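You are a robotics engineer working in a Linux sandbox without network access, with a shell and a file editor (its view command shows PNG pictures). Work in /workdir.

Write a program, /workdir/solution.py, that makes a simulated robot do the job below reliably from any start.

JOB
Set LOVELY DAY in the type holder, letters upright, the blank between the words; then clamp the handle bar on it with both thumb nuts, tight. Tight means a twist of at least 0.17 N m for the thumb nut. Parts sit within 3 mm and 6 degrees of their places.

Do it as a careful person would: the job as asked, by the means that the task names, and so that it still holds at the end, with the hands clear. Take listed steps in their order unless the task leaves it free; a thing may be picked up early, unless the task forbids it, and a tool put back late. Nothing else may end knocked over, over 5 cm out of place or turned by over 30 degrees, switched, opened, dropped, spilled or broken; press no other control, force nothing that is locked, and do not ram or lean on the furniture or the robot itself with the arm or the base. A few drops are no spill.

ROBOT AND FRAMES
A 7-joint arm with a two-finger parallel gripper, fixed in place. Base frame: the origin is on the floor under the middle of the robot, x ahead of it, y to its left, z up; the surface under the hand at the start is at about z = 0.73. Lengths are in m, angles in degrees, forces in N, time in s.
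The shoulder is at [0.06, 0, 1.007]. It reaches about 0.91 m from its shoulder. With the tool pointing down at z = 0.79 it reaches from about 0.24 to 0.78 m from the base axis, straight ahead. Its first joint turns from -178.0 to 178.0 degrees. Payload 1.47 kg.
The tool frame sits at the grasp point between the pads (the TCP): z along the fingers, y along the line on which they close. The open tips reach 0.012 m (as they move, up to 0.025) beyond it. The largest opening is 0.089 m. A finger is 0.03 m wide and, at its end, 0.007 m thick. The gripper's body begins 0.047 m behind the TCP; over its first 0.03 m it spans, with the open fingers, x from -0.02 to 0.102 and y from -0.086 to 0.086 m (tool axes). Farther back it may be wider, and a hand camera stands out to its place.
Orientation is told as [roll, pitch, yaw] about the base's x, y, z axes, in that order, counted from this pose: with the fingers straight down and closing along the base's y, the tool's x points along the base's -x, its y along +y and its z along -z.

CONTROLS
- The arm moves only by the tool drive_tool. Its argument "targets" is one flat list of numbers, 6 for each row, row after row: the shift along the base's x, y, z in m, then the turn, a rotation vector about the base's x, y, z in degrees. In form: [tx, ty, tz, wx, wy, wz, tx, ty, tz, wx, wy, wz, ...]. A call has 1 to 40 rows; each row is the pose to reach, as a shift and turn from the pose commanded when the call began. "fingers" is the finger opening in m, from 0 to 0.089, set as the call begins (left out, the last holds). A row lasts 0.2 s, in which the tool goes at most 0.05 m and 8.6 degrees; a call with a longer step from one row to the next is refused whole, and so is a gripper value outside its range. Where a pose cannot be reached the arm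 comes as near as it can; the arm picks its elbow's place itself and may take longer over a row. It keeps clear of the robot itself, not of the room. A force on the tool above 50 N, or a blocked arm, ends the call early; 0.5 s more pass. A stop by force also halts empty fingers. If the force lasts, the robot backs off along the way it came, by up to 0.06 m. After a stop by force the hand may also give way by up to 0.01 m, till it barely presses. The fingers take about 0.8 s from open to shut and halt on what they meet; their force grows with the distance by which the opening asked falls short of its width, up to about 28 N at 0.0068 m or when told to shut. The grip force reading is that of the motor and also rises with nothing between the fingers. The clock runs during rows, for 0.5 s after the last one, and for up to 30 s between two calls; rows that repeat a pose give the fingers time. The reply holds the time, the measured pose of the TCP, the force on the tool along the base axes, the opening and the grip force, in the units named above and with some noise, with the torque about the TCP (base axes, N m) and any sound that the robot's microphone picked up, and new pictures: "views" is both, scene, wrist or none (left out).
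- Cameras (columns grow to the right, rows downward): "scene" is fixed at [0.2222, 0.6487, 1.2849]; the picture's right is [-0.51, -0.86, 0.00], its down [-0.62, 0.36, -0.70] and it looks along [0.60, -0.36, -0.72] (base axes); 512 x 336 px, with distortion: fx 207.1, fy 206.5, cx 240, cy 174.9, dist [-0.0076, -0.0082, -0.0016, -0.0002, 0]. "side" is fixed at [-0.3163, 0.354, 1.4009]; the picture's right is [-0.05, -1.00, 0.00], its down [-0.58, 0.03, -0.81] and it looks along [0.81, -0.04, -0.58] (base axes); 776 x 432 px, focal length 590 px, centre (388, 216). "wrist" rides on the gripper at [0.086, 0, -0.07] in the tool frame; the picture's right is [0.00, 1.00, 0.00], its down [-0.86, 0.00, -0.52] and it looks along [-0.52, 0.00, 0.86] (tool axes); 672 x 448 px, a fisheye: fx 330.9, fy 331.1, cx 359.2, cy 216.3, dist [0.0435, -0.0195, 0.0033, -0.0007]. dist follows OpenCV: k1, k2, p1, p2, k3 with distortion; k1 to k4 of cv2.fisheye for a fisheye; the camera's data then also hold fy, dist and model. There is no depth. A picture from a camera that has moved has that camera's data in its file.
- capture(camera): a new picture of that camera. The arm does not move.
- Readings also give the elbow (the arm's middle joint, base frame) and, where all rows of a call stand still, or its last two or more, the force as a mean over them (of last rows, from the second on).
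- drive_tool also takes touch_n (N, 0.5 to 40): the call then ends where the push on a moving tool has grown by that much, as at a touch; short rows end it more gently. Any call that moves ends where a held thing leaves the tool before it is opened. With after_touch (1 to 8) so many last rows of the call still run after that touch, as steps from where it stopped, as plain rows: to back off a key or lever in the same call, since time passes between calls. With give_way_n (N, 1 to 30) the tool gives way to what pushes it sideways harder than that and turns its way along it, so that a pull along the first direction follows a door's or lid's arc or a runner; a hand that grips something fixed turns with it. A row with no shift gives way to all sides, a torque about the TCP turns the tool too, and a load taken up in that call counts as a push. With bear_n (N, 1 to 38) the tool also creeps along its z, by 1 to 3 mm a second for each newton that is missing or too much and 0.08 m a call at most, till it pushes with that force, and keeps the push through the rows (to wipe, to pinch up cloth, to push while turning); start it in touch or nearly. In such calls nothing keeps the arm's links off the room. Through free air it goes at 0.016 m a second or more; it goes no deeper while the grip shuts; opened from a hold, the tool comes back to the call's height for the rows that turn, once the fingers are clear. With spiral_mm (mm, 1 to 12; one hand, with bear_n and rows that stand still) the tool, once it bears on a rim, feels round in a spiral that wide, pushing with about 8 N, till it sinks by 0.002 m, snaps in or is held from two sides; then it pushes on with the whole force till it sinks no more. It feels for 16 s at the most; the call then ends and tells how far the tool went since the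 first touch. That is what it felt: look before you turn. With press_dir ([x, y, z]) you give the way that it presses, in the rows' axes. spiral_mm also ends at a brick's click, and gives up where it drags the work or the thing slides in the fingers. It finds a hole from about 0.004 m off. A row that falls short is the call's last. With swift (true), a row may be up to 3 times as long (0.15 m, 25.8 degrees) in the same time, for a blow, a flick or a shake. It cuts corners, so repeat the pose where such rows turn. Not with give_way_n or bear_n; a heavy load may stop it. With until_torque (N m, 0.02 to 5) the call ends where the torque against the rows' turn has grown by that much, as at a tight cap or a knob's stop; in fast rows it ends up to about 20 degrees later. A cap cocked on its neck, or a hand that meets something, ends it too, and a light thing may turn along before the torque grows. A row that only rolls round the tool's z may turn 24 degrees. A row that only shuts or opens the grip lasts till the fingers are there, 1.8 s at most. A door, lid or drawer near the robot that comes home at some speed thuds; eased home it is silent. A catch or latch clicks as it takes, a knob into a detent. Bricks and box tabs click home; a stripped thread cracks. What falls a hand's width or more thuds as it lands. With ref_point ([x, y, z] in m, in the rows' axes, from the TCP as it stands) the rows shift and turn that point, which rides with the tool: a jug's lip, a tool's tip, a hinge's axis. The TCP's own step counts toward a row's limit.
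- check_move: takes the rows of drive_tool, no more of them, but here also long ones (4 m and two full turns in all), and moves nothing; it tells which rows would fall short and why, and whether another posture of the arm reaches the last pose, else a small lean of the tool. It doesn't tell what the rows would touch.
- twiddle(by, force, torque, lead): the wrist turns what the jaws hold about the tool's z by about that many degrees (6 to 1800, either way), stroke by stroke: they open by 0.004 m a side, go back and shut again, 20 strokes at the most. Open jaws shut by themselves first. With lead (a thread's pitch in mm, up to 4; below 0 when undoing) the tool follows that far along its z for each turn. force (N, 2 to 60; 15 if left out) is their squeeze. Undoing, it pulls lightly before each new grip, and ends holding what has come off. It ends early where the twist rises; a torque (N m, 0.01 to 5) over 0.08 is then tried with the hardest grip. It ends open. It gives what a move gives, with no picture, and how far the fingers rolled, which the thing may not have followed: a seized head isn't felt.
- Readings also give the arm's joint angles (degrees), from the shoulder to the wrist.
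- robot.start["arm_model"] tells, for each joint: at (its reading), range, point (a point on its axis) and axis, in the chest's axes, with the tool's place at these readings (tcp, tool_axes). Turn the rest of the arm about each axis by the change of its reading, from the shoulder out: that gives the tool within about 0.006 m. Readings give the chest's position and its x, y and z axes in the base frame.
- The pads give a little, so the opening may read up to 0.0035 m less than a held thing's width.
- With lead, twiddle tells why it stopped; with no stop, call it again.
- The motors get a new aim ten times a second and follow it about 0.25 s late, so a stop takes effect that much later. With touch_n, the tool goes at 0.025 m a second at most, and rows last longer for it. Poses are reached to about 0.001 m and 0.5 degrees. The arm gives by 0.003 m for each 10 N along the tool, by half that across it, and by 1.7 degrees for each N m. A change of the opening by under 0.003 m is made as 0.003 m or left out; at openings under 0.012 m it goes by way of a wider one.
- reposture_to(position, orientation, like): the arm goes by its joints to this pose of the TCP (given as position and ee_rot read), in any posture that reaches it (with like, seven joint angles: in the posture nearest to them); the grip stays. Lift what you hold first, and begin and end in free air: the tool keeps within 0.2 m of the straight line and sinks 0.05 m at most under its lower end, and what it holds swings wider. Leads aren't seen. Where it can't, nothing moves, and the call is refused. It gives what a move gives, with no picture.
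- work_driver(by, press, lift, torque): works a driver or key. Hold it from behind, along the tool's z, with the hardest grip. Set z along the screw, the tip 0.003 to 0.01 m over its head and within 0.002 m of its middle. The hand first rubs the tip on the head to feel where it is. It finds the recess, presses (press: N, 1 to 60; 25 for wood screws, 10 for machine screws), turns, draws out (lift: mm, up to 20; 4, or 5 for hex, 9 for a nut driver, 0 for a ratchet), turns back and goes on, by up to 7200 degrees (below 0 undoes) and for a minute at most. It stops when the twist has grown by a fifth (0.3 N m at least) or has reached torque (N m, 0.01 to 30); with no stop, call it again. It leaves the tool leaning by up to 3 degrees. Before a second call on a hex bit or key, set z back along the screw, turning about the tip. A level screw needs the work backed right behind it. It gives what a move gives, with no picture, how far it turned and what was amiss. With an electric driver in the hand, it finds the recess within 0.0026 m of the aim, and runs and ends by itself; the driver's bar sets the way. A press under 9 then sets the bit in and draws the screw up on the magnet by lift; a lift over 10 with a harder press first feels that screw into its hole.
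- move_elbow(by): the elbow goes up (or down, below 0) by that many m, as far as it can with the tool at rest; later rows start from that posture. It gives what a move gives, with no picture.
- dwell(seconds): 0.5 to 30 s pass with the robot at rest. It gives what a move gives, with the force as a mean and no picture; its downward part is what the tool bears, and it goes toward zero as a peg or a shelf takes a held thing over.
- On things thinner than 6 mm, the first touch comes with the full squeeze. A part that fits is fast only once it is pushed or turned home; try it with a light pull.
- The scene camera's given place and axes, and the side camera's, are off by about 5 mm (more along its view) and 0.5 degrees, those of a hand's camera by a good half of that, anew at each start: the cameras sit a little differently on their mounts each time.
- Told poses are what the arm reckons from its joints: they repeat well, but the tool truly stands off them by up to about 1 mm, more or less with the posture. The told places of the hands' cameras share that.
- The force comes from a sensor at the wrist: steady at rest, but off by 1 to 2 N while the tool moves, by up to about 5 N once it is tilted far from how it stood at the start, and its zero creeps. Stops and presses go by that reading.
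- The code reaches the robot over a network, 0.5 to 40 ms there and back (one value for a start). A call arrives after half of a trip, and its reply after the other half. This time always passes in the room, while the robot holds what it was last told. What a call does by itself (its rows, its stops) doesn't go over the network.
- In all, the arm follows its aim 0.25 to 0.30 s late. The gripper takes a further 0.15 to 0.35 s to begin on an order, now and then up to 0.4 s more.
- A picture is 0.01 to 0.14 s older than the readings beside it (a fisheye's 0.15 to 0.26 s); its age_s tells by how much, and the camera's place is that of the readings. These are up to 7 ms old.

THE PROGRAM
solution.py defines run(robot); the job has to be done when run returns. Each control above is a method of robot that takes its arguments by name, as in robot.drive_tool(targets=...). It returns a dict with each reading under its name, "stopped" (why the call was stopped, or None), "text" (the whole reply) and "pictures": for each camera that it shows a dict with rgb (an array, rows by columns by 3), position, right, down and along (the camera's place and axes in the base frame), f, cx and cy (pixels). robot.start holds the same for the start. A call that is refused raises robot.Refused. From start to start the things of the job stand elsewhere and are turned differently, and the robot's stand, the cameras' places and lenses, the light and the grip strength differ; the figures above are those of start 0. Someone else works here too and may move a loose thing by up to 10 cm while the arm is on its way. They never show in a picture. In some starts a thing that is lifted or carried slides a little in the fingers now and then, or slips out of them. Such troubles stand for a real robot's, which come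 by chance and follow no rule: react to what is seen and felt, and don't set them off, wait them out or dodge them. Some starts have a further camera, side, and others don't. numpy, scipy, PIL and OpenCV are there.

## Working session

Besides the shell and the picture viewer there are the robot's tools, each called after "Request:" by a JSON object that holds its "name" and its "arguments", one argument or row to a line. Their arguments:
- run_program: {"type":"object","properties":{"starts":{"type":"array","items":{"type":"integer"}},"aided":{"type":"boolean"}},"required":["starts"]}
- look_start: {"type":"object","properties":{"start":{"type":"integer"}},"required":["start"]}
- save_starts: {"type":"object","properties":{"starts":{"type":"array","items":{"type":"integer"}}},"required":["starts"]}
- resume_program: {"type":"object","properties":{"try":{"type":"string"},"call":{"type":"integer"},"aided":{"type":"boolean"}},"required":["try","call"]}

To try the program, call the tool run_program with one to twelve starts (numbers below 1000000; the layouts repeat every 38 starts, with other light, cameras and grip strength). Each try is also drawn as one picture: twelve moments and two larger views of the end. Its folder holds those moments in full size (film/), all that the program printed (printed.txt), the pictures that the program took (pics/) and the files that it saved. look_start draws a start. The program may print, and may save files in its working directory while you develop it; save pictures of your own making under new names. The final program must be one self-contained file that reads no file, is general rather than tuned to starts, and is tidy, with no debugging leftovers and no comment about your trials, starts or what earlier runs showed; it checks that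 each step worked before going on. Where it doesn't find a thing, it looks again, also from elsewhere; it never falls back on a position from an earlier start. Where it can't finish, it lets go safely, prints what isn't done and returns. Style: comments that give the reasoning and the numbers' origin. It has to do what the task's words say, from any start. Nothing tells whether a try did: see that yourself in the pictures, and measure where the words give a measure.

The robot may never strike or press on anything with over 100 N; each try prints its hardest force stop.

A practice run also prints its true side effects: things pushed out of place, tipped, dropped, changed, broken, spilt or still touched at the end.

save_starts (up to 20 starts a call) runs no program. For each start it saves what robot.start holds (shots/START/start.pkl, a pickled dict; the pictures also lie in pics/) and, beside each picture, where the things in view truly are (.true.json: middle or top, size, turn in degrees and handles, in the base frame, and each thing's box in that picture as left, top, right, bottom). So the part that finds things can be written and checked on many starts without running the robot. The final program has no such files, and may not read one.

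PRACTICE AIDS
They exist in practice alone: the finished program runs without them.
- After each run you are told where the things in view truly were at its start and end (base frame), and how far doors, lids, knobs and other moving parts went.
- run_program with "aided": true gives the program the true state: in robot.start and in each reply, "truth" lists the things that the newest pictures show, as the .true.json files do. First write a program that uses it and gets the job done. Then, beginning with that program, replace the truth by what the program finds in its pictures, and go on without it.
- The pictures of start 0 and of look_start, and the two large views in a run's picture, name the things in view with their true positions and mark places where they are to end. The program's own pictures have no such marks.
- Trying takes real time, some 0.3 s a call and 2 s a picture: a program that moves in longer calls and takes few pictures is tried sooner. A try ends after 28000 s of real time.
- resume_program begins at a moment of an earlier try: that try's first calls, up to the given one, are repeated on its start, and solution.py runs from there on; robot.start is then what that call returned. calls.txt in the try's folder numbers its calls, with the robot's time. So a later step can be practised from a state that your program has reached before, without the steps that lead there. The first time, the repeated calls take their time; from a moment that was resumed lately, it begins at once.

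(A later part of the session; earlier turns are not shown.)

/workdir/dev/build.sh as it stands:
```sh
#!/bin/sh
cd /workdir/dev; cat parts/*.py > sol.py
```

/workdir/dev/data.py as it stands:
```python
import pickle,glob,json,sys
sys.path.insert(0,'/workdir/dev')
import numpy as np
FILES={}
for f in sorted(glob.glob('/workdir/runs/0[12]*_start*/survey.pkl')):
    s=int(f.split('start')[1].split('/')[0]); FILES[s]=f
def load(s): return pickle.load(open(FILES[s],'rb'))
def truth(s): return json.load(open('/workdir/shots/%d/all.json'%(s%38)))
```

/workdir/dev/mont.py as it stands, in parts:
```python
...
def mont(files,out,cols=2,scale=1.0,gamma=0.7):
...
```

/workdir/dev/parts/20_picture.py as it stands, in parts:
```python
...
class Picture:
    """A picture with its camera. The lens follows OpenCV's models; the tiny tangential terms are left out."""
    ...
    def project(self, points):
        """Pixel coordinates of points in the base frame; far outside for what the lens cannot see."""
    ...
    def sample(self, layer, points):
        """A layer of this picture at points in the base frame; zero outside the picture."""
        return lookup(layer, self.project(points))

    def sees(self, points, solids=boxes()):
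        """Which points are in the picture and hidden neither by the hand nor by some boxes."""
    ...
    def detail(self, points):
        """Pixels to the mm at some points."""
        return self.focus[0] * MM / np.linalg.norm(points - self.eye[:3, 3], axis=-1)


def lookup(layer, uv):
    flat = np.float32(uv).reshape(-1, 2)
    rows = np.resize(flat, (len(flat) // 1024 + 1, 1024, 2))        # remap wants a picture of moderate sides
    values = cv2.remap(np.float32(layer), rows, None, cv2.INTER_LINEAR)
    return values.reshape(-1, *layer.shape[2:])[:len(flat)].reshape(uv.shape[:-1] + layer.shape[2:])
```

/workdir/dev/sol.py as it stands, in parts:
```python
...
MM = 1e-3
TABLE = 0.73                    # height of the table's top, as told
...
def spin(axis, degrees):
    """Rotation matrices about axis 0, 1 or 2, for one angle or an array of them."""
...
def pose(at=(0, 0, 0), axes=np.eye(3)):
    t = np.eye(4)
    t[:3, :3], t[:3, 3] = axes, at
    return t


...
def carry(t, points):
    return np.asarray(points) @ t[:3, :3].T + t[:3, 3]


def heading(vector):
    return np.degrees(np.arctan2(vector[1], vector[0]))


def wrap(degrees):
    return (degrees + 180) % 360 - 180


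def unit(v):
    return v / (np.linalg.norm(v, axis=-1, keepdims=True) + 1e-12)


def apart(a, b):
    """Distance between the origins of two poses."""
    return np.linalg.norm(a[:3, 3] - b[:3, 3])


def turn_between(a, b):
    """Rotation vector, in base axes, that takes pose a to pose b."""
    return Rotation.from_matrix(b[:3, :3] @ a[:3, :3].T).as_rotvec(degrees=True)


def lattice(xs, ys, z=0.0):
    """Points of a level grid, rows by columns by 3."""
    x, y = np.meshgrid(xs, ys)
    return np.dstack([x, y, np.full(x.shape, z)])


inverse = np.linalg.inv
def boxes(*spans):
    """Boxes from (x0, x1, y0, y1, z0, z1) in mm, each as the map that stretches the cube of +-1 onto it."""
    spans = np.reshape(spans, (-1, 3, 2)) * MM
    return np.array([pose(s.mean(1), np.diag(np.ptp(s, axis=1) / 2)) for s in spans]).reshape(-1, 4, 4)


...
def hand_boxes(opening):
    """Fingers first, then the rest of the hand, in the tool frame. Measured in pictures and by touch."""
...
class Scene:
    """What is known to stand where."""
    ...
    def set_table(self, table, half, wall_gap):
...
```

View /workdir/pics/a.png

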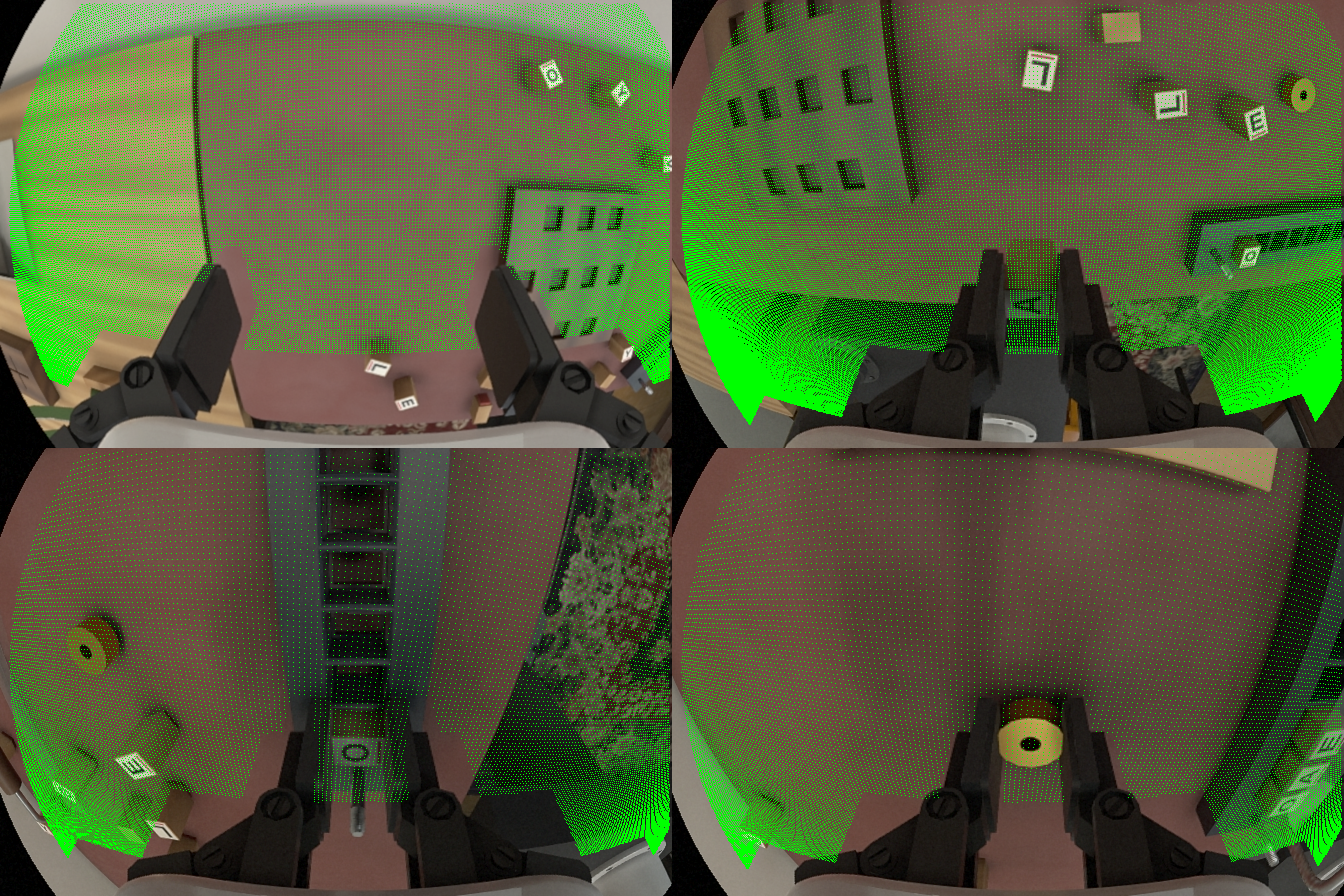

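```bash
cd /workdir; cat > dev/parts/50_parts.py <<'E'
# ---------------------------------------------------------------- the parts
# Sizes are in mm, measured in pictures. A part's origin is its middle, or for the long parts the middle of its foot.

def line(a, b, faces=(Z, -Z), radius=0):
    """An edge as rows of point, direction, the normals of the faces that meet in it, and a rod's radius."""
    a, b = np.multiply([a, b], MM)
    length = np.linalg.norm(b - a)
    count = int(np.sqrt(length / MM) * 1.2) + 1
    return np.array([[*(a + k * (b - a)), *unit(b - a), *faces[0], *faces[1], radius * MM]
                     for k in (np.arange(count) + 0.5) / count])


def prism(corners, foot, top, rim_only=False):
    """Edges of an upright prism, from its corners in counter-clockwise order."""
    corners = np.c_[corners, np.zeros(len(corners))]
    nexts = np.roll(corners, -1, 0)
    out = unit(np.cross(nexts - corners, Z))
    edges = [line(a + top * Z, b + top * Z, (Z, Z if rim_only else n)) for a, b, n in zip(corners, nexts, out)]
    if not rim_only:
        edges += [line(a + foot * Z, b + foot * Z, (-Z, n)) for a, b, n in zip(corners, nexts, out)]
        if len(corners) == 4:
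            edges += [line(a + foot * Z, a + top * Z, n) for a, *n in zip(corners, out, np.roll(out, 1, 0))]
    return np.vstack(edges)


def oblong(length, width, x=0):
    return np.array([(-1, -1), (1, -1), (1, 1), (-1, 1)]) * [length / 2, width / 2] + [x, 0]


def circle(diameter, x=0, sides=16):
    return spin(2, np.arange(sides) * 360 / sides)[:, :2, 0] * diameter / 2 + [x, 0]


def rod(a, b, diameter):
    return np.vstack([line(a, b, radius=side * diameter / 2) for side in (1, -1)])


class Kind:
    def __init__(self, name, solids, *edges):
        self.name, self.solids, self.edges = name, solids, np.vstack(edges)


ENDS = (-1, 1)
STUD = 119                                  # the studs stand this far from the holder's middle
POCKETS = np.arange(-90, 91, 20)
TALL = 33.5                                 # a letter block: 30 of wood on 3.5 of rubber
LETTER = Kind("letter block", boxes((-8, 8, -10, 10, -TALL / 2, TALL / 2)),
              prism(oblong(16, 20), TALL / 2 - 30, TALL / 2))
BLANK = Kind("blank block", boxes((-8, 8, -10, 10, -15, 15)), prism(oblong(16, 20), -15, 15))
NUT = Kind("thumb nut", boxes((-12, 12, -12, 12, -8.5, 8.5)),
           prism(circle(24), -8.5, 8.5), prism(circle(7, sides=8), 0, 8.5, True))
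HOLDER = Kind("type holder",
              boxes((-132, 132, -26, 26, 0, 20.3), *[(e * STUD - 3, e * STUD + 3, -3, 3, 20, 52) for e in ENDS]),
              prism(oblong(264, 52), 0, 20.3), *[prism(oblong(18.2, 22.2, x), 0, 20.3, True) for x in POCKETS],
              *[rod((e * STUD, 0, 22), (e * STUD, 0, 50), 6) for e in ENDS])
BAR = Kind("handle bar",
           boxes((-132, 132, -13, 13, 0, 8), (-50, 50, -9, 9, 37, 55), (-103, 103, -3, 3, 8, 49)),
           prism(oblong(264, 26), 0, 8, True), rod((-50, 0, 46), (50, 0, 46), 18),
           *[edges for e in ENDS for edges in (
               prism(circle(7.4, e * STUD, 8), 0, 8, True), rod((e * 52, 0, 46), (e * 92, 0, 46), 8),
               rod((e * 100, 0, 10), (e * 100, 0, 38), 5))])
REST = Kind("type rest", boxes((-80, 80, -85, 85, 0, 18)), prism(oblong(160, 170), 0, 18))
NUT_BLOCK = Kind("nut block",
                 boxes((-65, 65, -25, 25, 0, 12), *[(e * 35 - 3, e * 35 + 3, -3, 3, 12, 22) for e in ENDS]),
                 prism(oblong(130, 50), 0, 12))


class Thing:
    def __init__(self, kind, where, letter=None):
        self.kind, self.pose, self.letter = kind, where, letter

    @property
    def solids(self):
        return self.pose @ self.kind.solids

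    @property
    def at(self):
        return self.pose[:3, 3]


def arc(x, y, rx, ry, first, last):
    return [(x + rx * c, y + ry * s) for c, s in spin(2, np.linspace(first, last, 16))[:, :2, 0]]


# The labels' type: height of the letter, width of its strokes, and the strokes, about the label's middle.
STROKES = {
    "L": (12, 2.3, [[(-2.9, 9), (-2.9, -4.05), (3.7, -4.05)]]),
    "O": (9.6, 1.8, [arc(0, 1, 3.7, 3.9, 0, 360)]),
    "V": (10.7, 2.1, [[(-4.4, 7.4), (0, -4), (4.4, 7.4)]]),
    "E": (10.7, 1.9, [[(3.5, 5.45), (-3.1, 5.45), (-3.1, -3.45), (3.7, -3.45)], [(-3.1, 1.1), (3.2, 1.1)]]),
    "Y": (10.7, 2.1, [[(-4.3, 7.4), (0, 0.6), (4.3, 7.4)], [(0, 0.6), (0, -6)]]),
    "D": (10, 1.9, [[(-0.2, 5.15), (-3.1, 5.15), (-3.1, -3.15)] + arc(-0.2, 1, 3.9, 4.15, -90, 90)]),
    "A": (10.1, 2.0, [[(-4.3, -5), (0, 5.8), (4.3, -5)], [(-2.3, -0.7), (2.3, -0.7)]]),
}


def draw_label(height, stroke, lines):
    """The white label with its letter and the line under it, on a dark ground, at 10 pixels to the mm."""
    def pixels(points):
        return np.int32(np.round(np.add(points, 13) * 10))
    mm = np.arange(261) / 10 - 13
    ink = cv2.polylines(np.zeros((261, 261), np.uint8), [pixels(p) for p in lines], False, 1, int(stroke * 10))
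    ink[abs(mm - 1) > height / 2] = 0
    cv2.rectangle(ink, pixels((-5.6, -7.9)), pixels((5.6, -6.9)), 1, -1)
    paper = np.outer(abs(mm) < 9.5, abs(mm) < 7.5)
    return cv2.GaussianBlur(np.float32(paper & (ink == 0)), (0, 0), 4.5)


LABELS = {letter: draw_label(*design) for letter, design in STROKES.items()}
FACE = lattice(np.linspace(-8.4, 8.4, 22), np.linspace(-10.2, 10.2, 27), TALL / 2).reshape(-1, 3) * MM


def pattern(values):
    """Values without their mean and scale: the dot product of two patterns is their correlation."""
    return unit(values - values.mean(-1, keepdims=True))


def label_pattern(letter, points):
    return pattern(lookup(LABELS[letter], points[..., :2] / (1.012 * MM) * 10 + 130))    # the print is 1.2 % larger


E
cat > dev/parts/55_fit.py <<'E'
# ---------------------------------------------------------------- fitting a part to pictures

def spread_out(poses, points):
    """Points of a part for each of many poses."""
    return points @ poses[:, :3, :3].swapaxes(1, 2) + poses[:, None, :3, 3]


def edge_match(edges, poses, picture):
    """For each pose, the mean contrast (0 to 1) across those edges of a part that face the camera."""
    point, along, face, other_face, radius = np.split(edges, [3, 6, 9, 12], axis=1)
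    eye = np.einsum("kji,kj->ki", poses[:, :3, :3], picture.eye[:3, 3] - poses[:, :3, 3])
    view = eye[:, None] - point
    facing = np.maximum((view * face).sum(2), (view * other_face).sum(2)) > 0
    point = point + radius * unit(np.cross(along, view)) if radius.any() else point
    uv = picture.project(spread_out(poses, point))
    u, v = unit(picture.project(spread_out(poses, point + along * MM)) - uv).transpose(2, 0, 1)
    contrast = np.sqrt(abs((lookup(picture.edges, uv) * np.dstack([u * u, u * v, v * v])).sum(2)))
    contrast /= contrast + 0.15             # a glaring edge is not to outweigh all the faint ones
    return (contrast * facing).sum(1) / (facing.sum(1) + 1)


def label_match(letter, poses, picture):
    return pattern(picture.sample(picture.ink, spread_out(poses, FACE))) @ label_pattern(letter, FACE)


def label_shows(where, picture, solids=boxes()):
    face = carry(where, FACE[[0, 21, -22, -1]] + MM * Z)
    return unit(picture.eye[:3, 3] - face[0]) @ where[:3, 2] > 0.4 and picture.sees(face, solids).all()


def climb(score, start, spread, axes=np.eye(3), rounds=12):
    """The best pose near start, and its score, by a random search that narrows round its best tries.

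    The spread gives the doubt about the shifts along three axes (mm) and the turns about them.
    """
    def poses(steps):
        steps = steps * spread
        out = np.tile(start, (len(steps), 1, 1))
        out[:, :3, :3] = Rotation.from_rotvec(steps[:, 3:] @ axes.T, degrees=True).as_matrix() @ start[:3, :3]
        out[:, :3, 3] += steps[:, :3] @ axes.T * MM
        return out
    dice, mean, scatter = np.random.default_rng(0), np.zeros(6), np.eye(6)
    for _ in range(rounds):
        steps = dice.multivariate_normal(np.zeros(6), scatter, 16 * np.count_nonzero(spread))
        best = steps[np.argsort(-score(poses(mean + steps)))[:len(steps) // 6]]
        mean, scatter = mean + best.mean(0), 0.25 * scatter + 0.75 * best.T @ best / len(best)
    found = poses(mean[None])
    return found[0], score(found)[0]


def matcher(thing, pictures, solids=boxes(), most=5):
    """A score for poses of a thing near its present one, from the pictures that show most of it."""
    views = []
    for picture in pictures:
        if thing.letter and label_shows(thing.pose, picture, solids):
            views.append((3 * picture.detail(thing.at), picture, None))
        else:
            seen = picture.sees(carry(thing.pose, thing.kind.edges[:, :3]), solids)
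            views.append((seen.mean() * picture.detail(thing.at) * (seen.mean() > 0.15), picture, seen))
    views = [view for view in sorted(views, key=lambda view: -view[0])[:most] if view[0] > 0]

    def score(poses):
        total = np.zeros(len(poses))
        for weight, picture, seen in views:
            total += weight * (label_match(thing.letter, poses, picture) if seen is None
                               else edge_match(thing.kind.edges[seen], poses, picture))
        return total / (sum(view[0] for view in views) or 1)
    return score


E
cat > dev/parts/60_survey.py <<'E'
# ---------------------------------------------------------------- finding the parts

def table_grid(scene, step, height, margin=0.0):
    x, y = scene.half + margin
    return carry(scene.table, lattice(np.arange(-x, x, step), np.arange(-y, y, step), height))


def peaks(values, size, least):
    return (values == ndimage.maximum_filter(values, size)) & (values > least)


def sight_labels(picture, scene):
    """The letter blocks standing on the table in one picture: bright spots first, then matched with each letter."""
    grid = table_grid(scene, 2 * MM, TALL * MM, 0.02)
    blue = picture.sample(picture.tone[..., 0] + picture.tone[..., 2], grid)
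    spots = grid[peaks(ndimage.gaussian_filter(blue, 3) - ndimage.median_filter(blue[::4, ::4], 7).repeat(4, 0).repeat(4, 1)[:blue.shape[0], :blue.shape[1]], 7, 0.15)]
    spots = spots[picture.sees(spots) & (picture.detail(spots) > 1)]
    disc = lattice(np.arange(-12, 13), np.arange(-12, 13)).reshape(-1, 3) * MM
    disc = disc[np.linalg.norm(disc, axis=1) < 12 * MM]
    shifts = lattice(np.arange(-4, 5), np.arange(-4, 5)).reshape(-1, 1, 3) * MM
    turns = spin(2, np.arange(0, 360, 10))
    patterns = np.array([label_pattern(letter, disc @ turns) for letter in LABELS])
    found = []
    for spot in spots:
        likeness = patterns @ pattern(picture.sample(picture.ink, spot + shifts + disc)).T
        fits = []
        for letter, like in zip(LABELS, likeness):
            if like.max() > max(0.6, likeness.max() - 0.05):
                turn, shift = np.unravel_index(like.argmax(), like.shape)
                start = pose(spot + shifts[shift, 0] - TALL / 2 * MM * Z, turns[turn])
                fits.append((*climb(lambda poses: label_match(letter, poses, picture), start,
                                    [0.5, 0.5, 0, 0, 0, 4], rounds=7), letter))
        if fits:
            where, match, letter = max(fits, key=lambda fit: fit[1])
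            if match > 0.8 and label_shows(where, picture):
                found.append((Thing(LETTER, where, letter), picture, match))
    return found


E
sh dev/build.sh
cat > dev/p2.py <<'E'
import sys,time; sys.path.insert(0,'/workdir/dev')
from data import *; from sol import *; from mont import mont
def prep(s):
    d=load(s); sc=Scene(); sc.set_table(*d['table'],-.01)
    return d,sc,[Picture(p,p['tool']@hand_boxes(p['width'])) for p in d['shots'][2:]]
if __name__=='__main__':
  for s in map(int,sys.argv[1:]):
    d,sc,P=prep(s); t0=time.time()
    S=[x for p in P for x in sight_labels(p,sc)]
    print(s,len(S),'%.1fs'%(time.time()-t0))
    T=[t for t in truth(s) if t['name']=='letter block']; rows={}
    for th,p,m in S:
        dd=[np.hypot(*(th.at[:2]-t['centre'][:2])) for t in T]; j=np.argmin(dd)
        rows.setdefault(j if dd[j]<.012 else -1,[]).append('%s%.2f/%.0f/%.0f'%(th.letter,m,dd[j]*1e3,wrap(heading(th.pose[:3,0])-T[j]['yaw'])))
    for j in range(-1,len(T)): print('  ',j,T[j]['tilt'] if j>=0 else '',' '.join(rows.get(j,[])))
E
python3 dev/p2.py 45 38 40
```

```text
45 20 2.6s
   -1  
   0 90 
   1 0 Y0.93/6/-1 Y0.98/5/-1 Y0.98/2/-0
   2 0 E0.94/5/-1 E0.96/3/-0
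   3 0 L0.97/6/-0 L0.95/1/-0
   4 90 
   5 0 O0.97/6/-1 O0.96/5/-1 O0.92/4/-0
   6 0 Y0.98/5/-1 Y0.96/4/-1 Y0.97/3/-1
   7 0 V0.95/6/-1 V0.98/4/-1 V0.97/5/-0 V0.93/5/-1 V0.98/3/-1
   8 0 L0.96/5/-1 L0.97/3/-1
38 29 2.3s
   -1  
   0 0 A0.95/3/-0 A0.97/1/-0 A0.96/1/-0
   1 0 Y0.97/2/-0 Y0.97/1/-0
   2 0 E0.94/2/-1 E0.91/1/-1 E0.97/1/-1 E0.94/1/-0
   3 0 L0.98/2/-1 L0.93/0/-0 L0.93/2/-1
   4 0 D0.98/2/0 D0.97/2/-0 D0.98/2/0
   5 0 O0.94/2/-1 O0.96/1/-1 O0.92/1/-1 O0.97/1/-1
   6 0 Y0.97/2/-1 Y0.97/1/-0 Y0.96/1/-0 Y0.98/1/-1
   7 0 V0.96/2/-1 V0.98/2/-1
   8 0 L0.96/3/-0 L0.97/0/-0 L0.99/1/-0 L0.94/1/-1
40 25 3.5s
   -1  
   0 0 A0.93/1/1 A0.97/2/1 A0.95/1/1
   1 0 Y0.94/1/0
   2 0 E0.94/1/0 E0.94/2/1 E0.93/1/0 E0.97/2/1 E0.95/0/1
   3 0 L0.95/2/0 L0.96/0/0
   4 0 D0.97/2/0 D0.97/1/1 D0.94/2/0 D0.91/1/1 D0.98/2/0
   5 0 O0.95/1/-0 O0.96/1/-0
   6 0 Y0.98/1/1 Y0.98/1/1
   7 0 V0.98/2/1 V0.97/1/1
   8 0 L0.98/2/0 L0.98/3/1 L0.96/1/0
```

```bash
cd /workdir; cat >> dev/parts/60_survey.py <<'E'
def group(sightings):
    """Sightings of one and the same block, gathered into lists."""
    groups = []
    for thing, picture, _ in sorted(sightings, key=lambda sighting: -sighting[2]):
        near = [g for g in groups if apart(g[0][0].pose, thing.pose) < 11 * MM]
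        if not near:
            groups.append([(thing, picture)])
        elif near[0][0][0].letter == thing.letter and all(picture is not p for _, p in near[0]):
            near[0].append((thing, picture))
    return groups


def calibrate(groups):
    """How the camera sits askew on its mount: the pose that makes all sightings of each label agree."""
    def askew(x):
        return pose(x[:3] * MM, Rotation.from_rotvec(x[3:6], degrees=True).as_matrix())

    def misfit(x):
        out = [x[:6] / [3, 3, 3, 0.3, 0.3, 0.3] * 0.2]      # the told doubts, against 0.2 mm for a sighting
        for sightings in groups:
            eyes = np.array([p.told @ askew(x) for _, p in sightings])
            rays = np.array([eye[:3, :3] @ carry(inverse(p.eye), t.at + TALL / 2 * MM * Z)
                             for eye, (t, p) in zip(eyes, sightings)])
            spots = eyes[:, :3, 3] + rays * ((TABLE + TALL * MM - eyes[:, 2, 3]) / rays[:, 2])[:, None]
            out.append((spots - spots.mean(0))[:, :2].ravel() / MM)
        return np.concatenate(out)
    return askew(least_squares(misfit, np.zeros(6), loss="soft_l1", f_scale=0.4).x)


E
sh dev/build.sh
cat > dev/p3.py <<'E'
from p2 import *
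import multiprocessing as mp
np.set_printoptions(precision=2,suppress=True,linewidth=170)
def one(s):
    d,sc,P=prep(s)
    G=group([x for p in P for x in sight_labels(p,sc)])
    A=calibrate(G)
    for p in P: p.eye=p.told@A
    T=[t for t in truth(s) if t['name']=='letter block' and t['tilt']==0]; E=[];L='';M=[];th_=[]
    for g in G:
        th=g[0][0]; th.pose[:3,3]=np.mean([t.at for t,_ in g],0)
        th.pose,m=climb(matcher(th,[p for _,p in g[:1]]),th.pose,[3,3,0,0,0,1])
        th.pose,m=climb(matcher(th,P),th.pose,[.5,.5,0,0,0,1]); th_.append(th)
        dd=[np.hypot(*(th.at[:2]-t['centre'][:2])) for t in T]; j=np.argmin(dd)
        E.append(np.r_[(th.at[:2]-T[j]['centre'][:2])*1e3,wrap(heading(th.pose[:3,0])-T[j]['yaw'])]); L+=th.letter; M.append(m)
    E=np.array(E)
    pickle.dump((A,[(t.pose,t.letter) for t in th_]),open('/workdir/dev/cache/%d.pkl'%s,'wb'))
    return '%d %d/%d %s minviews %d A %s %s mean %s max %s minmatch %.2f'%(s,len(G),len(T),''.join(sorted(L)),min(map(len,G)),A[:3,3]*1e3,Rotation.from_matrix(A[:3,:3]).as_rotvec(degrees=True),E.mean(0),abs(E).max(0),min(M))
if __name__=='__main__':
    with mp.Pool(2) as p:
        for r in p.imap(one,[int(a) for a in sys.argv[1:]] or sorted(FILES)): print(r)
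E
mkdir -p dev/cache; cd dev; OMP_NUM_THREADS=1 OPENBLAS_NUM_THREADS=1 python3 p3.py
```

```text
38 9/9 ADELLOVYY minviews 2 A [ 0.18  0.44 -0.97] [-0.11 -0.05 -0.53] mean [ 0.21 -0.06 -0.01] max [0.74 0.47 0.38] minmatch 0.91
39 9/9 ADELLOVYY minviews 2 A [ 1.35  1.27 -3.53] [ 0.    0.37 -0.07] mean [-1.02  1.55  0.19] max [1.54 2.05 0.59] minmatch 0.82
40 9/9 ADELLOVYY minviews 1 A [ 0.44 -0.07 -0.73] [ 0.03 -0.05  0.12] mean [-0.97 -0.26  0.39] max [1.4  1.35 0.95] minmatch 0.76
41 9/9 ADELLOVYY minviews 1 A [3.3  2.52 1.01] [-0.06  0.21 -0.33] mean [-0.4  -0.55  0.2 ] max [0.94 1.55 0.7 ] minmatch 0.81
42 9/9 ADELLOVYY minviews 2 A [ 0.49 -2.59 -3.96] [-0.46  0.03  0.11] mean [-0.59 -0.35  0.07] max [1.2  0.95 0.63] minmatch 0.83
43 16/9 AADDEELLLOVVYYYY minviews 1 A [ 0.88  0.77 -7.2 ] [0.2  0.57 0.09] mean [0.91 1.8  0.41] max [ 6.88 10.23 16.56] minmatch 0.22
44 12/9 AADELLLOOVYY minviews 1 A [ 2.04  1.49 -3.12] [0.05 0.28 0.51] mean [ 0.17  1.22 -0.11] max [6.54 8.9  3.64] minmatch 0.26
45 7/7 ELLOVYY minviews 2 A [1.01 3.1  0.97] [-0.   -0.29 -0.34] mean [ 0.93  0.67 -0.2 ] max [1.88 1.55 0.44] minmatch 0.77
46 9/9 ADELLOVYY minviews 1 A [-3.81  0.83 -0.5 ] [-0.26  0.32 -0.05] mean [ 0.17  1.31 -0.01] max [1.12 2.02 0.73] minmatch 0.79
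47 9/9 ADELLOVYY minviews 2 A [-0.62 -0.55  0.77] [ 0.08 -0.14 -0.02] mean [0.5  0.34 0.27] max [1.11 1.04 0.74] minmatch 0.85
48 9/9 ADELLOVYY minviews 2 A [-1.1  -1.5  -6.67] [-0.29 -0.03 -0.18] mean [-0.07 -0.64  0.13] max [0.65 1.2  0.45] minmatch 0.90
49 9/9 ADELLOVYY minviews 1 A [-1.34 -1.35  0.33] [ 0.14 -0.16 -0.03] mean [-0.08  0.    0.18] max [0.61 0.44 0.64] minmatch 0.87
50 9/9 ADELLOVYY minviews 1 A [-1.82  0.31 -0.41] [0.18 0.01 0.02] mean [ 0.13 -0.65  0.14] max [0.59 1.45 0.59] minmatch 0.81
51 8/8 ADELLOVY minviews 2 A [-0.36  2.76 -2.91] [ 0.15 -0.09  0.08] mean [-0.42  0.05  0.15] max [0.95 0.67 0.49] minmatch 0.84
52 13/8 AADDEELOOVYYY minviews 1 A [2.76 3.54 3.03] [0.04 0.05 0.07] mean [-0.16  0.81  0.12] max [0.57 1.25 0.66] minmatch 0.86
53 9/9 ADELLOVYY minviews 2 A [ 2.01 -1.25 -1.69] [-0.24  0.26 -0.06] mean [-0.63 -0.47 -0.01] max [1.13 0.93 0.77] minmatch 0.80
58 8/8 ADDELVYY minviews 1 A [ 2.96 -0.44  5.87] [ 0.03  0.05 -0.09] mean [-1.03  0.42  0.04] max [1.37 1.   0.56] minmatch 0.79
59 8/8 DELLOVYY minviews 2 A [-0.3   0.65  0.4 ] [-0.29  0.2   0.  ] mean [0.21 0.54 0.16] max [0.74 1.12 0.58] minmatch 0.83
62 9/9 ADDELLVYY minviews 2 A [ 2.21 -1.53  5.29] [-0.03  0.05  0.12] mean [ 0.16 -0.21 -0.02] max [0.82 0.89 0.74] minmatch 0.72
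63 8/8 ADELLOVY minviews 2 A [ 1.41  0.27 -2.29] [-0.16  0.05 -0.04] mean [0.43 0.6  0.09] max [0.66 1.17 0.85] minmatch 0.77
64 9/9 ADELLOVYY minviews 2 A [ 1.56  0.07 -0.13] [ 0.51  0.13 -0.22] mean [ 0.35 -0.65 -0.04] max [0.82 1.14 0.55] minmatch 0.85
68 8/8 ADLLOVYY minviews 2 A [-3.38  0.66  0.34] [-0.12 -0.16 -0.01] mean [ 0.09 -0.22 -0.05] max [0.55 0.63 0.47] minmatch 0.84
70 9/9 ADELLOVYY minviews 2 A [-0.46  2.77  3.15] [-0.2  -0.07  0.  ] mean [-0.56 -0.59 -0.11] max [1.09 1.23 0.91] minmatch 0.78
71 8/8 ADELOVYY minviews 2 A [0.85 1.33 2.75] [-0.13 -0.12  0.11] mean [0.14 0.09 0.08] max [0.88 0.68 0.85] minmatch 0.59
73 8/8 DELLOVYY minviews 2 A [ 1.79 -0.51 -0.36] [0.29 0.16 0.11] mean [-0.69 -1.09  0.03] max [1.25 1.4  0.61] minmatch 0.86
74 12/9 ADDELLLVYYYY minviews 1 A [3.38 2.56 6.48] [-0.1  -0.29  0.15] mean [-0.35  0.39  0.08] max [1.05 0.83 0.75] minmatch 0.84
76 16/9 AADEELLLOOVVYYYY minviews 1 A [ 4.93  2.67 -2.14] [-0.08 -0.06 -0.19] mean [0.03 0.47 0.11] max [0.9  0.97 0.63] minmatch 0.81
```

```bash
cd /workdir/dev; cat > p4.py <<'E'
from p2 import *
ims=[]
for s in (58,62,74,45):
    d,sc,P=prep(s)
    for th,p,m in [x for p in P for x in sight_labels(p,sc)]:
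        if th.letter in 'OD':
            g=carry(th.pose,lattice(np.arange(-13,13,.2),-np.arange(-13,13,.2),TALL/2)*MM)
            im=cv2.cvtColor(np.uint8(p.sample(p.ink,g)),cv2.COLOR_GRAY2BGR)
            r=[climb(lambda q:label_match(l,q,p),th.pose,[.5,.5,0,0,0,2])[1] for l in 'OD']
            cv2.putText(im,'%d %.2f %.2f'%(s,*r),(2,12),0,.45,(0,255,255),1); ims.append(im)
for l in 'OD': ims.append(cv2.cvtColor(np.uint8(LABELS[l][::-2,::2]*220),cv2.COLOR_GRAY2BGR))
mont(ims,'../pics/a.png',10,1,1)
E
python3 p4.py
```

```text
(no output)
```

View /workdir/pics/a.png

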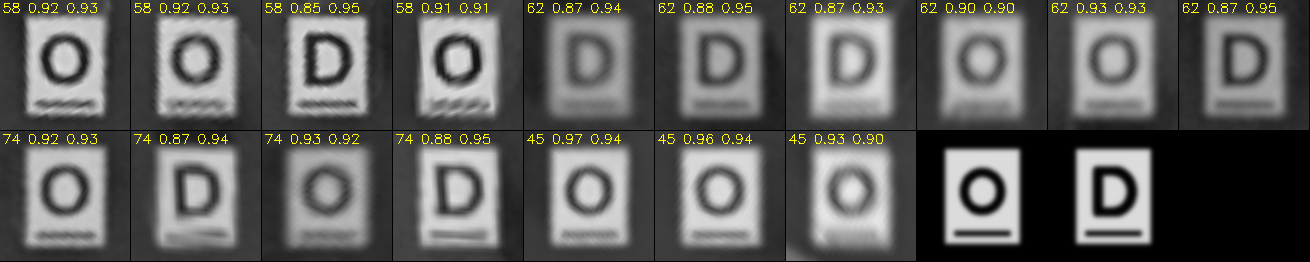

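```bash
cd /workdir/dev; cat > p4.py <<'E'
from p2 import *
import multiprocessing as mp
def one(s):
    d,sc,P=prep(s); best={}
    T=[t for t in truth(s) if t['name']=='letter block']
    for th,p,m in [x for p in P for x in sight_labels(p,sc)]:
        j=np.argmin([np.hypot(*(th.at[:2]-t['centre'][:2])) for t in T])
        q=p.detail(th.at)*unit(p.eye[:3,3]-th.at)[2]
        g=carry(th.pose,lattice(np.arange(-10,10,.25),-np.arange(-11,11,.25),TALL/2)*MM)
        best.setdefault(j,[]).append((q,p.sample(p.ink,g)))
    out=[]
    for j in range(9):
        if j in best:
            im=np.mean([b[1]/b[1].max() for b in sorted(best[j],key=lambda b:-b[0])[:2]],0); out.append(np.uint8(im*255))
        else: out.append(np.zeros((88,80),np.uint8))
    im=cv2.cvtColor(np.hstack(out),cv2.COLOR_GRAY2BGR); cv2.putText(im,str(s),(0,12),0,.45,(0,255,255),1)
    return im
with mp.Pool(2) as p: ims=p.map(one,[38,39,40,41,42,43,44,46,47,48,49,50,53,58,62,64,70,74,76,73])
mont(ims,'../pics/a.png',2,1,1)
E
OMP_NUM_THREADS=1 OPENBLAS_NUM_THREADS=1 python3 p4.py
```

```text
(no output)
```

View /workdir/pics/a.png

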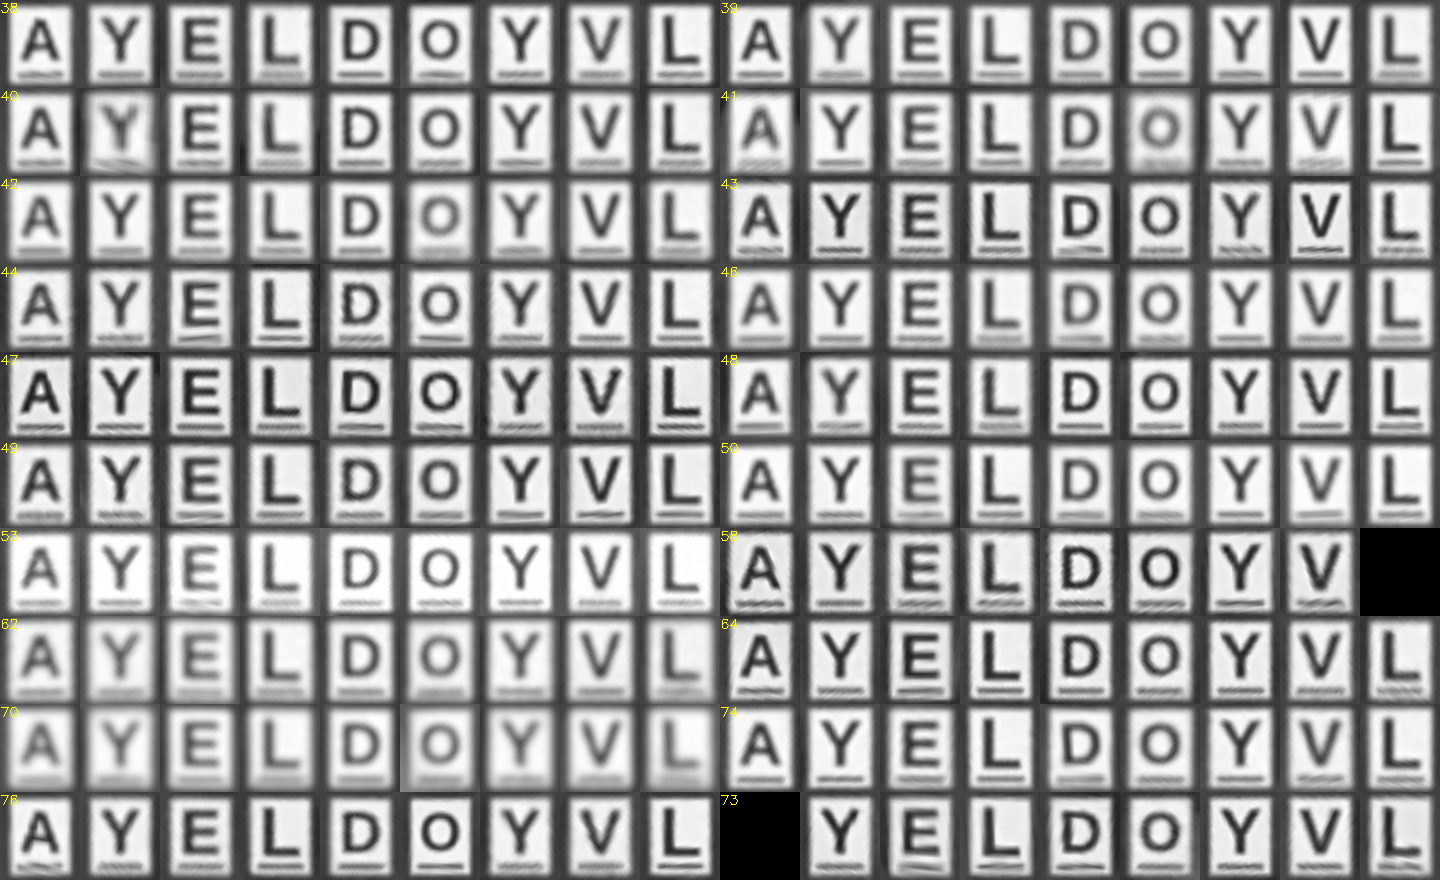

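```bash
cd /workdir/dev; python3 - <<'E'
p='/workdir/dev/parts/60_survey.py'; s=open(p).read()
a=s.index('def group('); b=s.index('def calibrate')
s=s[:a]+'''def group(sightings):
    """Sightings of one and the same block, gathered into lists."""
    groups = []
    for thing, picture, _ in sorted(sightings, key=lambda sighting: -sighting[2]):
        near = [g for g in groups if apart(g[0][0].pose, thing.pose) < 15 * MM]
        if not near:
            groups.append([(thing, picture)])
        elif np.linalg.norm(turn_between(near[0][0][0].pose, thing.pose)) < 10:
            near[0].append((thing, picture))
    return groups


'''+s[b:]
open(p,'w').write(s)
E
sh build.sh
cat > p3.py <<'E'
from p2 import *
import multiprocessing as mp
np.set_printoptions(precision=2,suppress=True,linewidth=170)
INK=lattice(np.linspace(-5.5,5.5,16),np.linspace(-5,7,17),TALL/2).reshape(-1,3)*MM
def one(s):
    d,sc,P=prep(s)
    for k in range(2):
        G=group([x for p in P for x in sight_labels(p,sc)])
        A=calibrate(G)
        for p in P: p.eye=p.told@A
    T=[t for t in truth(s) if t['name']=='letter block']; out=''; th_=[]
    for g in G:
        th=g[0][0]; j=np.argmin([np.hypot(*(th.at[:2]-t['centre'][:2])) for t in T]); true='AYELDOYVL'[j]; th.letter=true
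        th.pose,m=climb(matcher(th,[p for _,p in g]),th.pose,[.5,.5,0,0,0,1]); th_.append(th)
        if true in 'OD':
            r={};r2={}
            for l in 'OD':
                th.letter=l; r[l]=climb(matcher(th,[p for _,p in g]),th.pose,[.3,.3,0,0,0,1])[1]
                r2[l]=np.mean([climb(lambda q:pattern(p.sample(p.ink,spread_out(q,INK)))@label_pattern(l,INK),th.pose,[.3,.3,0,0,0,0],rounds=5)[1] for _,p in g])
            th.letter=true
            out+=' %s whole %.3f inner %.3f'%(true,r['O']-r['D'],r2['O']-r2['D'])
    pickle.dump((A,[(t.pose,t.letter) for t in th_]),open('/workdir/dev/cache/%d.pkl'%s,'wb'))
    return '%d %d/%d'%(s,len(G),sum(t['tilt']==0 for t in T))+out
if __name__=='__main__':
    with mp.Pool(2) as p:
        for r in p.imap(one,[int(a) for a in sys.argv[1:]] or sorted(FILES)): print(r)
E
export OMP_NUM_THREADS=1 OPENBLAS_NUM_THREADS=1; python3 p3.py
```

```text
38 9/9 D whole -0.059 inner -0.141 O whole 0.019 inner 0.033
39 9/9 D whole -0.047 inner -0.128 O whole 0.021 inner 0.036
40 9/9 D whole -0.044 inner -0.119 O whole 0.019 inner 0.038
41 9/9 D whole -0.055 inner -0.130 O whole 0.028 inner 0.050
42 9/9 D whole -0.056 inner -0.131 O whole 0.019 inner 0.034
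43 9/9 O whole 0.014 inner 0.033 D whole -0.071 inner -0.154
44 9/9 D whole -0.066 inner -0.143 O whole 0.022 inner 0.053
45 7/7 O whole 0.021 inner 0.043
46 9/9 D whole -0.044 inner -0.112 O whole 0.020 inner 0.043
47 9/9 D whole -0.070 inner -0.152 O whole 0.017 inner 0.039
48 9/9 D whole -0.062 inner -0.143 O whole 0.018 inner 0.034
49 9/9 D whole -0.070 inner -0.149 O whole 0.017 inner 0.035
50 9/9 D whole -0.039 inner -0.131 O whole 0.019 inner 0.038
51 8/8 D whole -0.047 inner -0.119 O whole 0.024 inner 0.044
52 8/8 D whole -0.061 inner -0.141 O whole 0.022 inner 0.045
53 9/9 D whole -0.058 inner -0.137 O whole 0.024 inner 0.063
58 8/8 D whole -0.059 inner -0.122 O whole 0.016 inner 0.042
59 8/8 D whole -0.056 inner -0.137 O whole 0.023 inner 0.042
62 9/9 D whole -0.038 inner -0.113 O whole 0.017 inner 0.021
63 8/8 D whole -0.047 inner -0.121 O whole 0.026 inner 0.044
64 9/9 D whole -0.065 inner -0.143 O whole 0.018 inner 0.036
68 8/8 D whole -0.040 inner -0.129 O whole 0.024 inner 0.042
70 9/9 D whole -0.028 inner -0.094 O whole 0.024 inner 0.037
71 8/8 D whole -0.060 inner -0.138 O whole 0.023 inner 0.053
73 8/8 D whole -0.054 inner -0.134 O whole 0.016 inner 0.037
74 9/9 D whole -0.060 inner -0.133 O whole 0.019 inner 0.042
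76 9/9 D whole -0.065 inner -0.146 O whole 0.022 inner 0.044
```

```bash
cd /workdir/dev; cat > p4.py <<'E'
from p2 import *
import multiprocessing as mp
from scipy.optimize import minimize
def cal(s):
    d,sc,P=prep(s); A,L=pickle.load(open('/workdir/dev/cache/%d.pkl'%s,'rb'))
    for p in P: p.eye=p.told@A
    return d,sc,P,[Thing(LETTER,w,l) for w,l in L]
def one(s):
    d,sc,P,L=cal(s); out=[]
    for th in L:
        for p in P:
            if label_shows(th.pose,p) and p.detail(th.at)*unit(p.eye[:3,3]-th.at)[2]>1.2:
                w,m=climb(lambda q:label_match(th.letter,q,p),th.pose,[.3,.3,0,0,0,1])
                im=p.sample(p.ink,carry(w,lattice(np.arange(-130,131)/10,np.arange(-130,131)/10,TALL/2)*MM))
                if m>.9: out.append((th.letter,im/im.max()))
    return out
if __name__=='__main__':
    with mp.Pool(2) as p: R=sum(p.map(one,sorted(FILES)),[])
    avg={l:np.mean([im for k,im in R if k==l],0) for l in LABELS}
    pickle.dump(avg,open('cache/avg.pkl','wb'))
    ims=[]
    for l in LABELS:
        a=cv2.cvtColor(np.uint8(avg[l][::-1]*255),cv2.COLOR_GRAY2BGR); b=np.uint8(LABELS[l][::-1]>.5)
        cv2.drawContours(a,cv2.findContours(b,cv2.RETR_LIST,cv2.CHAIN_APPROX_NONE)[0],-1,(0,255,0),1); ims.append(a)
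    mont(ims,'../pics/a.png',7,1,1)
    G=lattice(np.linspace(-5.5,5.5,40),np.linspace(-5,7,40)).reshape(-1,3)[:,:2]*10+130
    import sol
    for l,f in (('O',lambda x:[arc(0,x[0],x[1],x[2],0,360)]),):
        res=[]
        for cy in (.9,1,1.1):
          for rx in (3.6,3.7,3.8,3.9):
            for ry in (3.9,4,4.1,4.2,4.3):
                im=cv2.GaussianBlur(draw_label(12,1.8,f((cy,rx,ry))),(0,0),5)
                res.append((pattern(lookup(im,G))@pattern(lookup(avg[l],G)),cy,rx,ry))
        print(sorted(res)[-4:])
E
export OMP_NUM_THREADS=1 OPENBLAS_NUM_THREADS=1; python3 p4.py
```

```text
[(np.float32(0.97647285), 1, 3.9, 4.2), (np.float32(0.97879803), 1.1, 3.9, 4.1), (np.float32(0.9810413), 1.1, 3.9, 4.3), (np.float32(0.98245156), 1.1, 3.9, 4.2)]
```

View /workdir/pics/a.png

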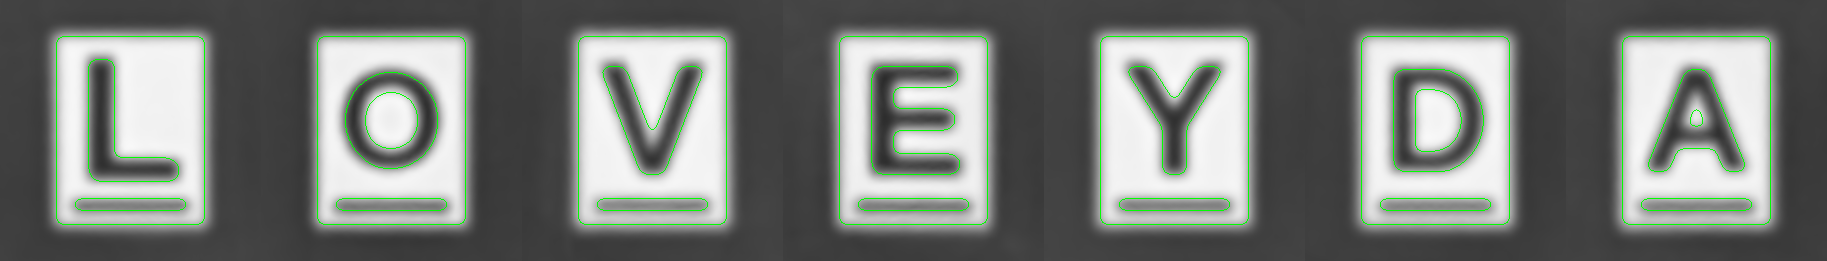

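```bash
cd /workdir/dev; sed -i 's/"O": (9.6, 1.8, \[arc(0, 1, 3.7, 3.9, 0, 360)\])/"O": (10.4, 1.8, [arc(0, 1.05, 3.9, 4.15, 0, 360)])/' parts/50_parts.py; sh build.sh; export OMP_NUM_THREADS=1 OPENBLAS_NUM_THREADS=1; python3 p3.py 62 70 43 58 
cat > p5.py <<'E'
from p4 import *
np.set_printoptions(precision=2,suppress=True,linewidth=200)
def tpose(t,z=0): return pose((*t['centre'][:2],TABLE+z),spin(2,t['yaw']))
def one(s):
    d,sc,P,L=cal(s); T=truth(s); out={}
    g=table_grid(sc,.01,0,-.03)
    for p in P:
        v=p.sees(g); tone=p.sample(p.tone,g[v]); base=np.median(tone[p.sample(p.reddish,g[v])>.5],0); out.setdefault('abs',[]).append(base[None])
        def add(n,pts):
            pts=np.reshape(pts,(-1,3)); pts=pts[p.sees(pts)&(p.detail(pts)>.9)]
            if len(pts): out.setdefault(n,[]).append(p.sample(p.tone,pts)-base)
        free=g.reshape(-1,3)
        for t in T: free=free[np.hypot(*(free[:,:2]-t['centre'][:2]).T)>t['size'][0]/2+.06]
        add('table',free)
        for t in T:
            w=tpose(t); n=t['name']
            if n=='type holder': add('holder',carry(w,lattice(np.arange(-100,100,10),[-19,19],20)*MM))
            if n=='type rest': add('rest',carry(w,lattice(np.arange(-70,70,10),[-75,75],18)*MM))
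            if n=='nut block': add('nblock',carry(w,lattice([-15,15],np.arange(-20,20,5),12)*MM))
            if n=='handle bar':
                add('grip',carry(w,lattice(np.arange(-40,40,10),[0],46)*MM)); add('plate',carry(w,lattice([-128,-110,110,128],[-8,8],8)*MM)); add('rod',carry(w,lattice([-80,-70,70,80],[0],46)*MM))
            if n=='thumb nut' and t['tilt']==0 and t['centre'][2]<.74: add('nut',carry(w,np.c_[circle(15),np.full(16,17)]*MM))
            if n=='blank block' and t['tilt']==0: add('blank',carry(w,lattice([-3,3],[-4,4],30)*MM))
            if n=='letter block' and t['tilt']==0 and unit(p.eye[:3,3]-w[:3,3])[2]<.8: add('side',carry(w,[[0,0,10*MM]]))
    return {k:np.vstack(v) for k,v in out.items()}
if __name__=='__main__':
    with mp.Pool(2) as p: R=p.map(one,sorted(FILES))
    for k in R[0]:
        med=np.array([np.median(r[k],0) for r in R if k in r]); al=np.vstack([r[k] for r in R if k in r])
        print('%7s'%k,'median of starts min',med.min(0),'max',med.max(0),' all 5%',np.percentile(al,5,axis=0),'95%',np.percentile(al,95,axis=0))
E
python3 p5.py
```

```text
62 9/9 D whole -0.026 inner -0.080 O whole 0.027 inner 0.052
70 9/9 D whole -0.021 inner -0.068 O whole 0.026 inner 0.048
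43 9/9 O whole 0.031 inner 0.070 D whole -0.052 inner -0.115
58 8/8 O whole 0.026 inner 0.071 D whole -0.040 inner -0.085multiprocessing.pool.RemoteTraceback: 
"""
Traceback (most recent call last):
  File "/workdir/dev/p5.py", line 13, in one
    for t in T: free=free[np.hypot(*(free[:,:2]-t['centre'][:2]).T)>t['size'][0]/2+.06]
                                                                    ~^^^^^^^^
KeyError: 'size'
"""

The above exception was the direct cause of the following exception:

Traceback (most recent call last):
  File "/workdir/dev/p5.py", line 27, in <module>
    with mp.Pool(2) as p: R=p.map(one,sorted(FILES))
                            ~~~~~^^^^^^^^^^^^^^^^^^^
KeyError: 'size'
```

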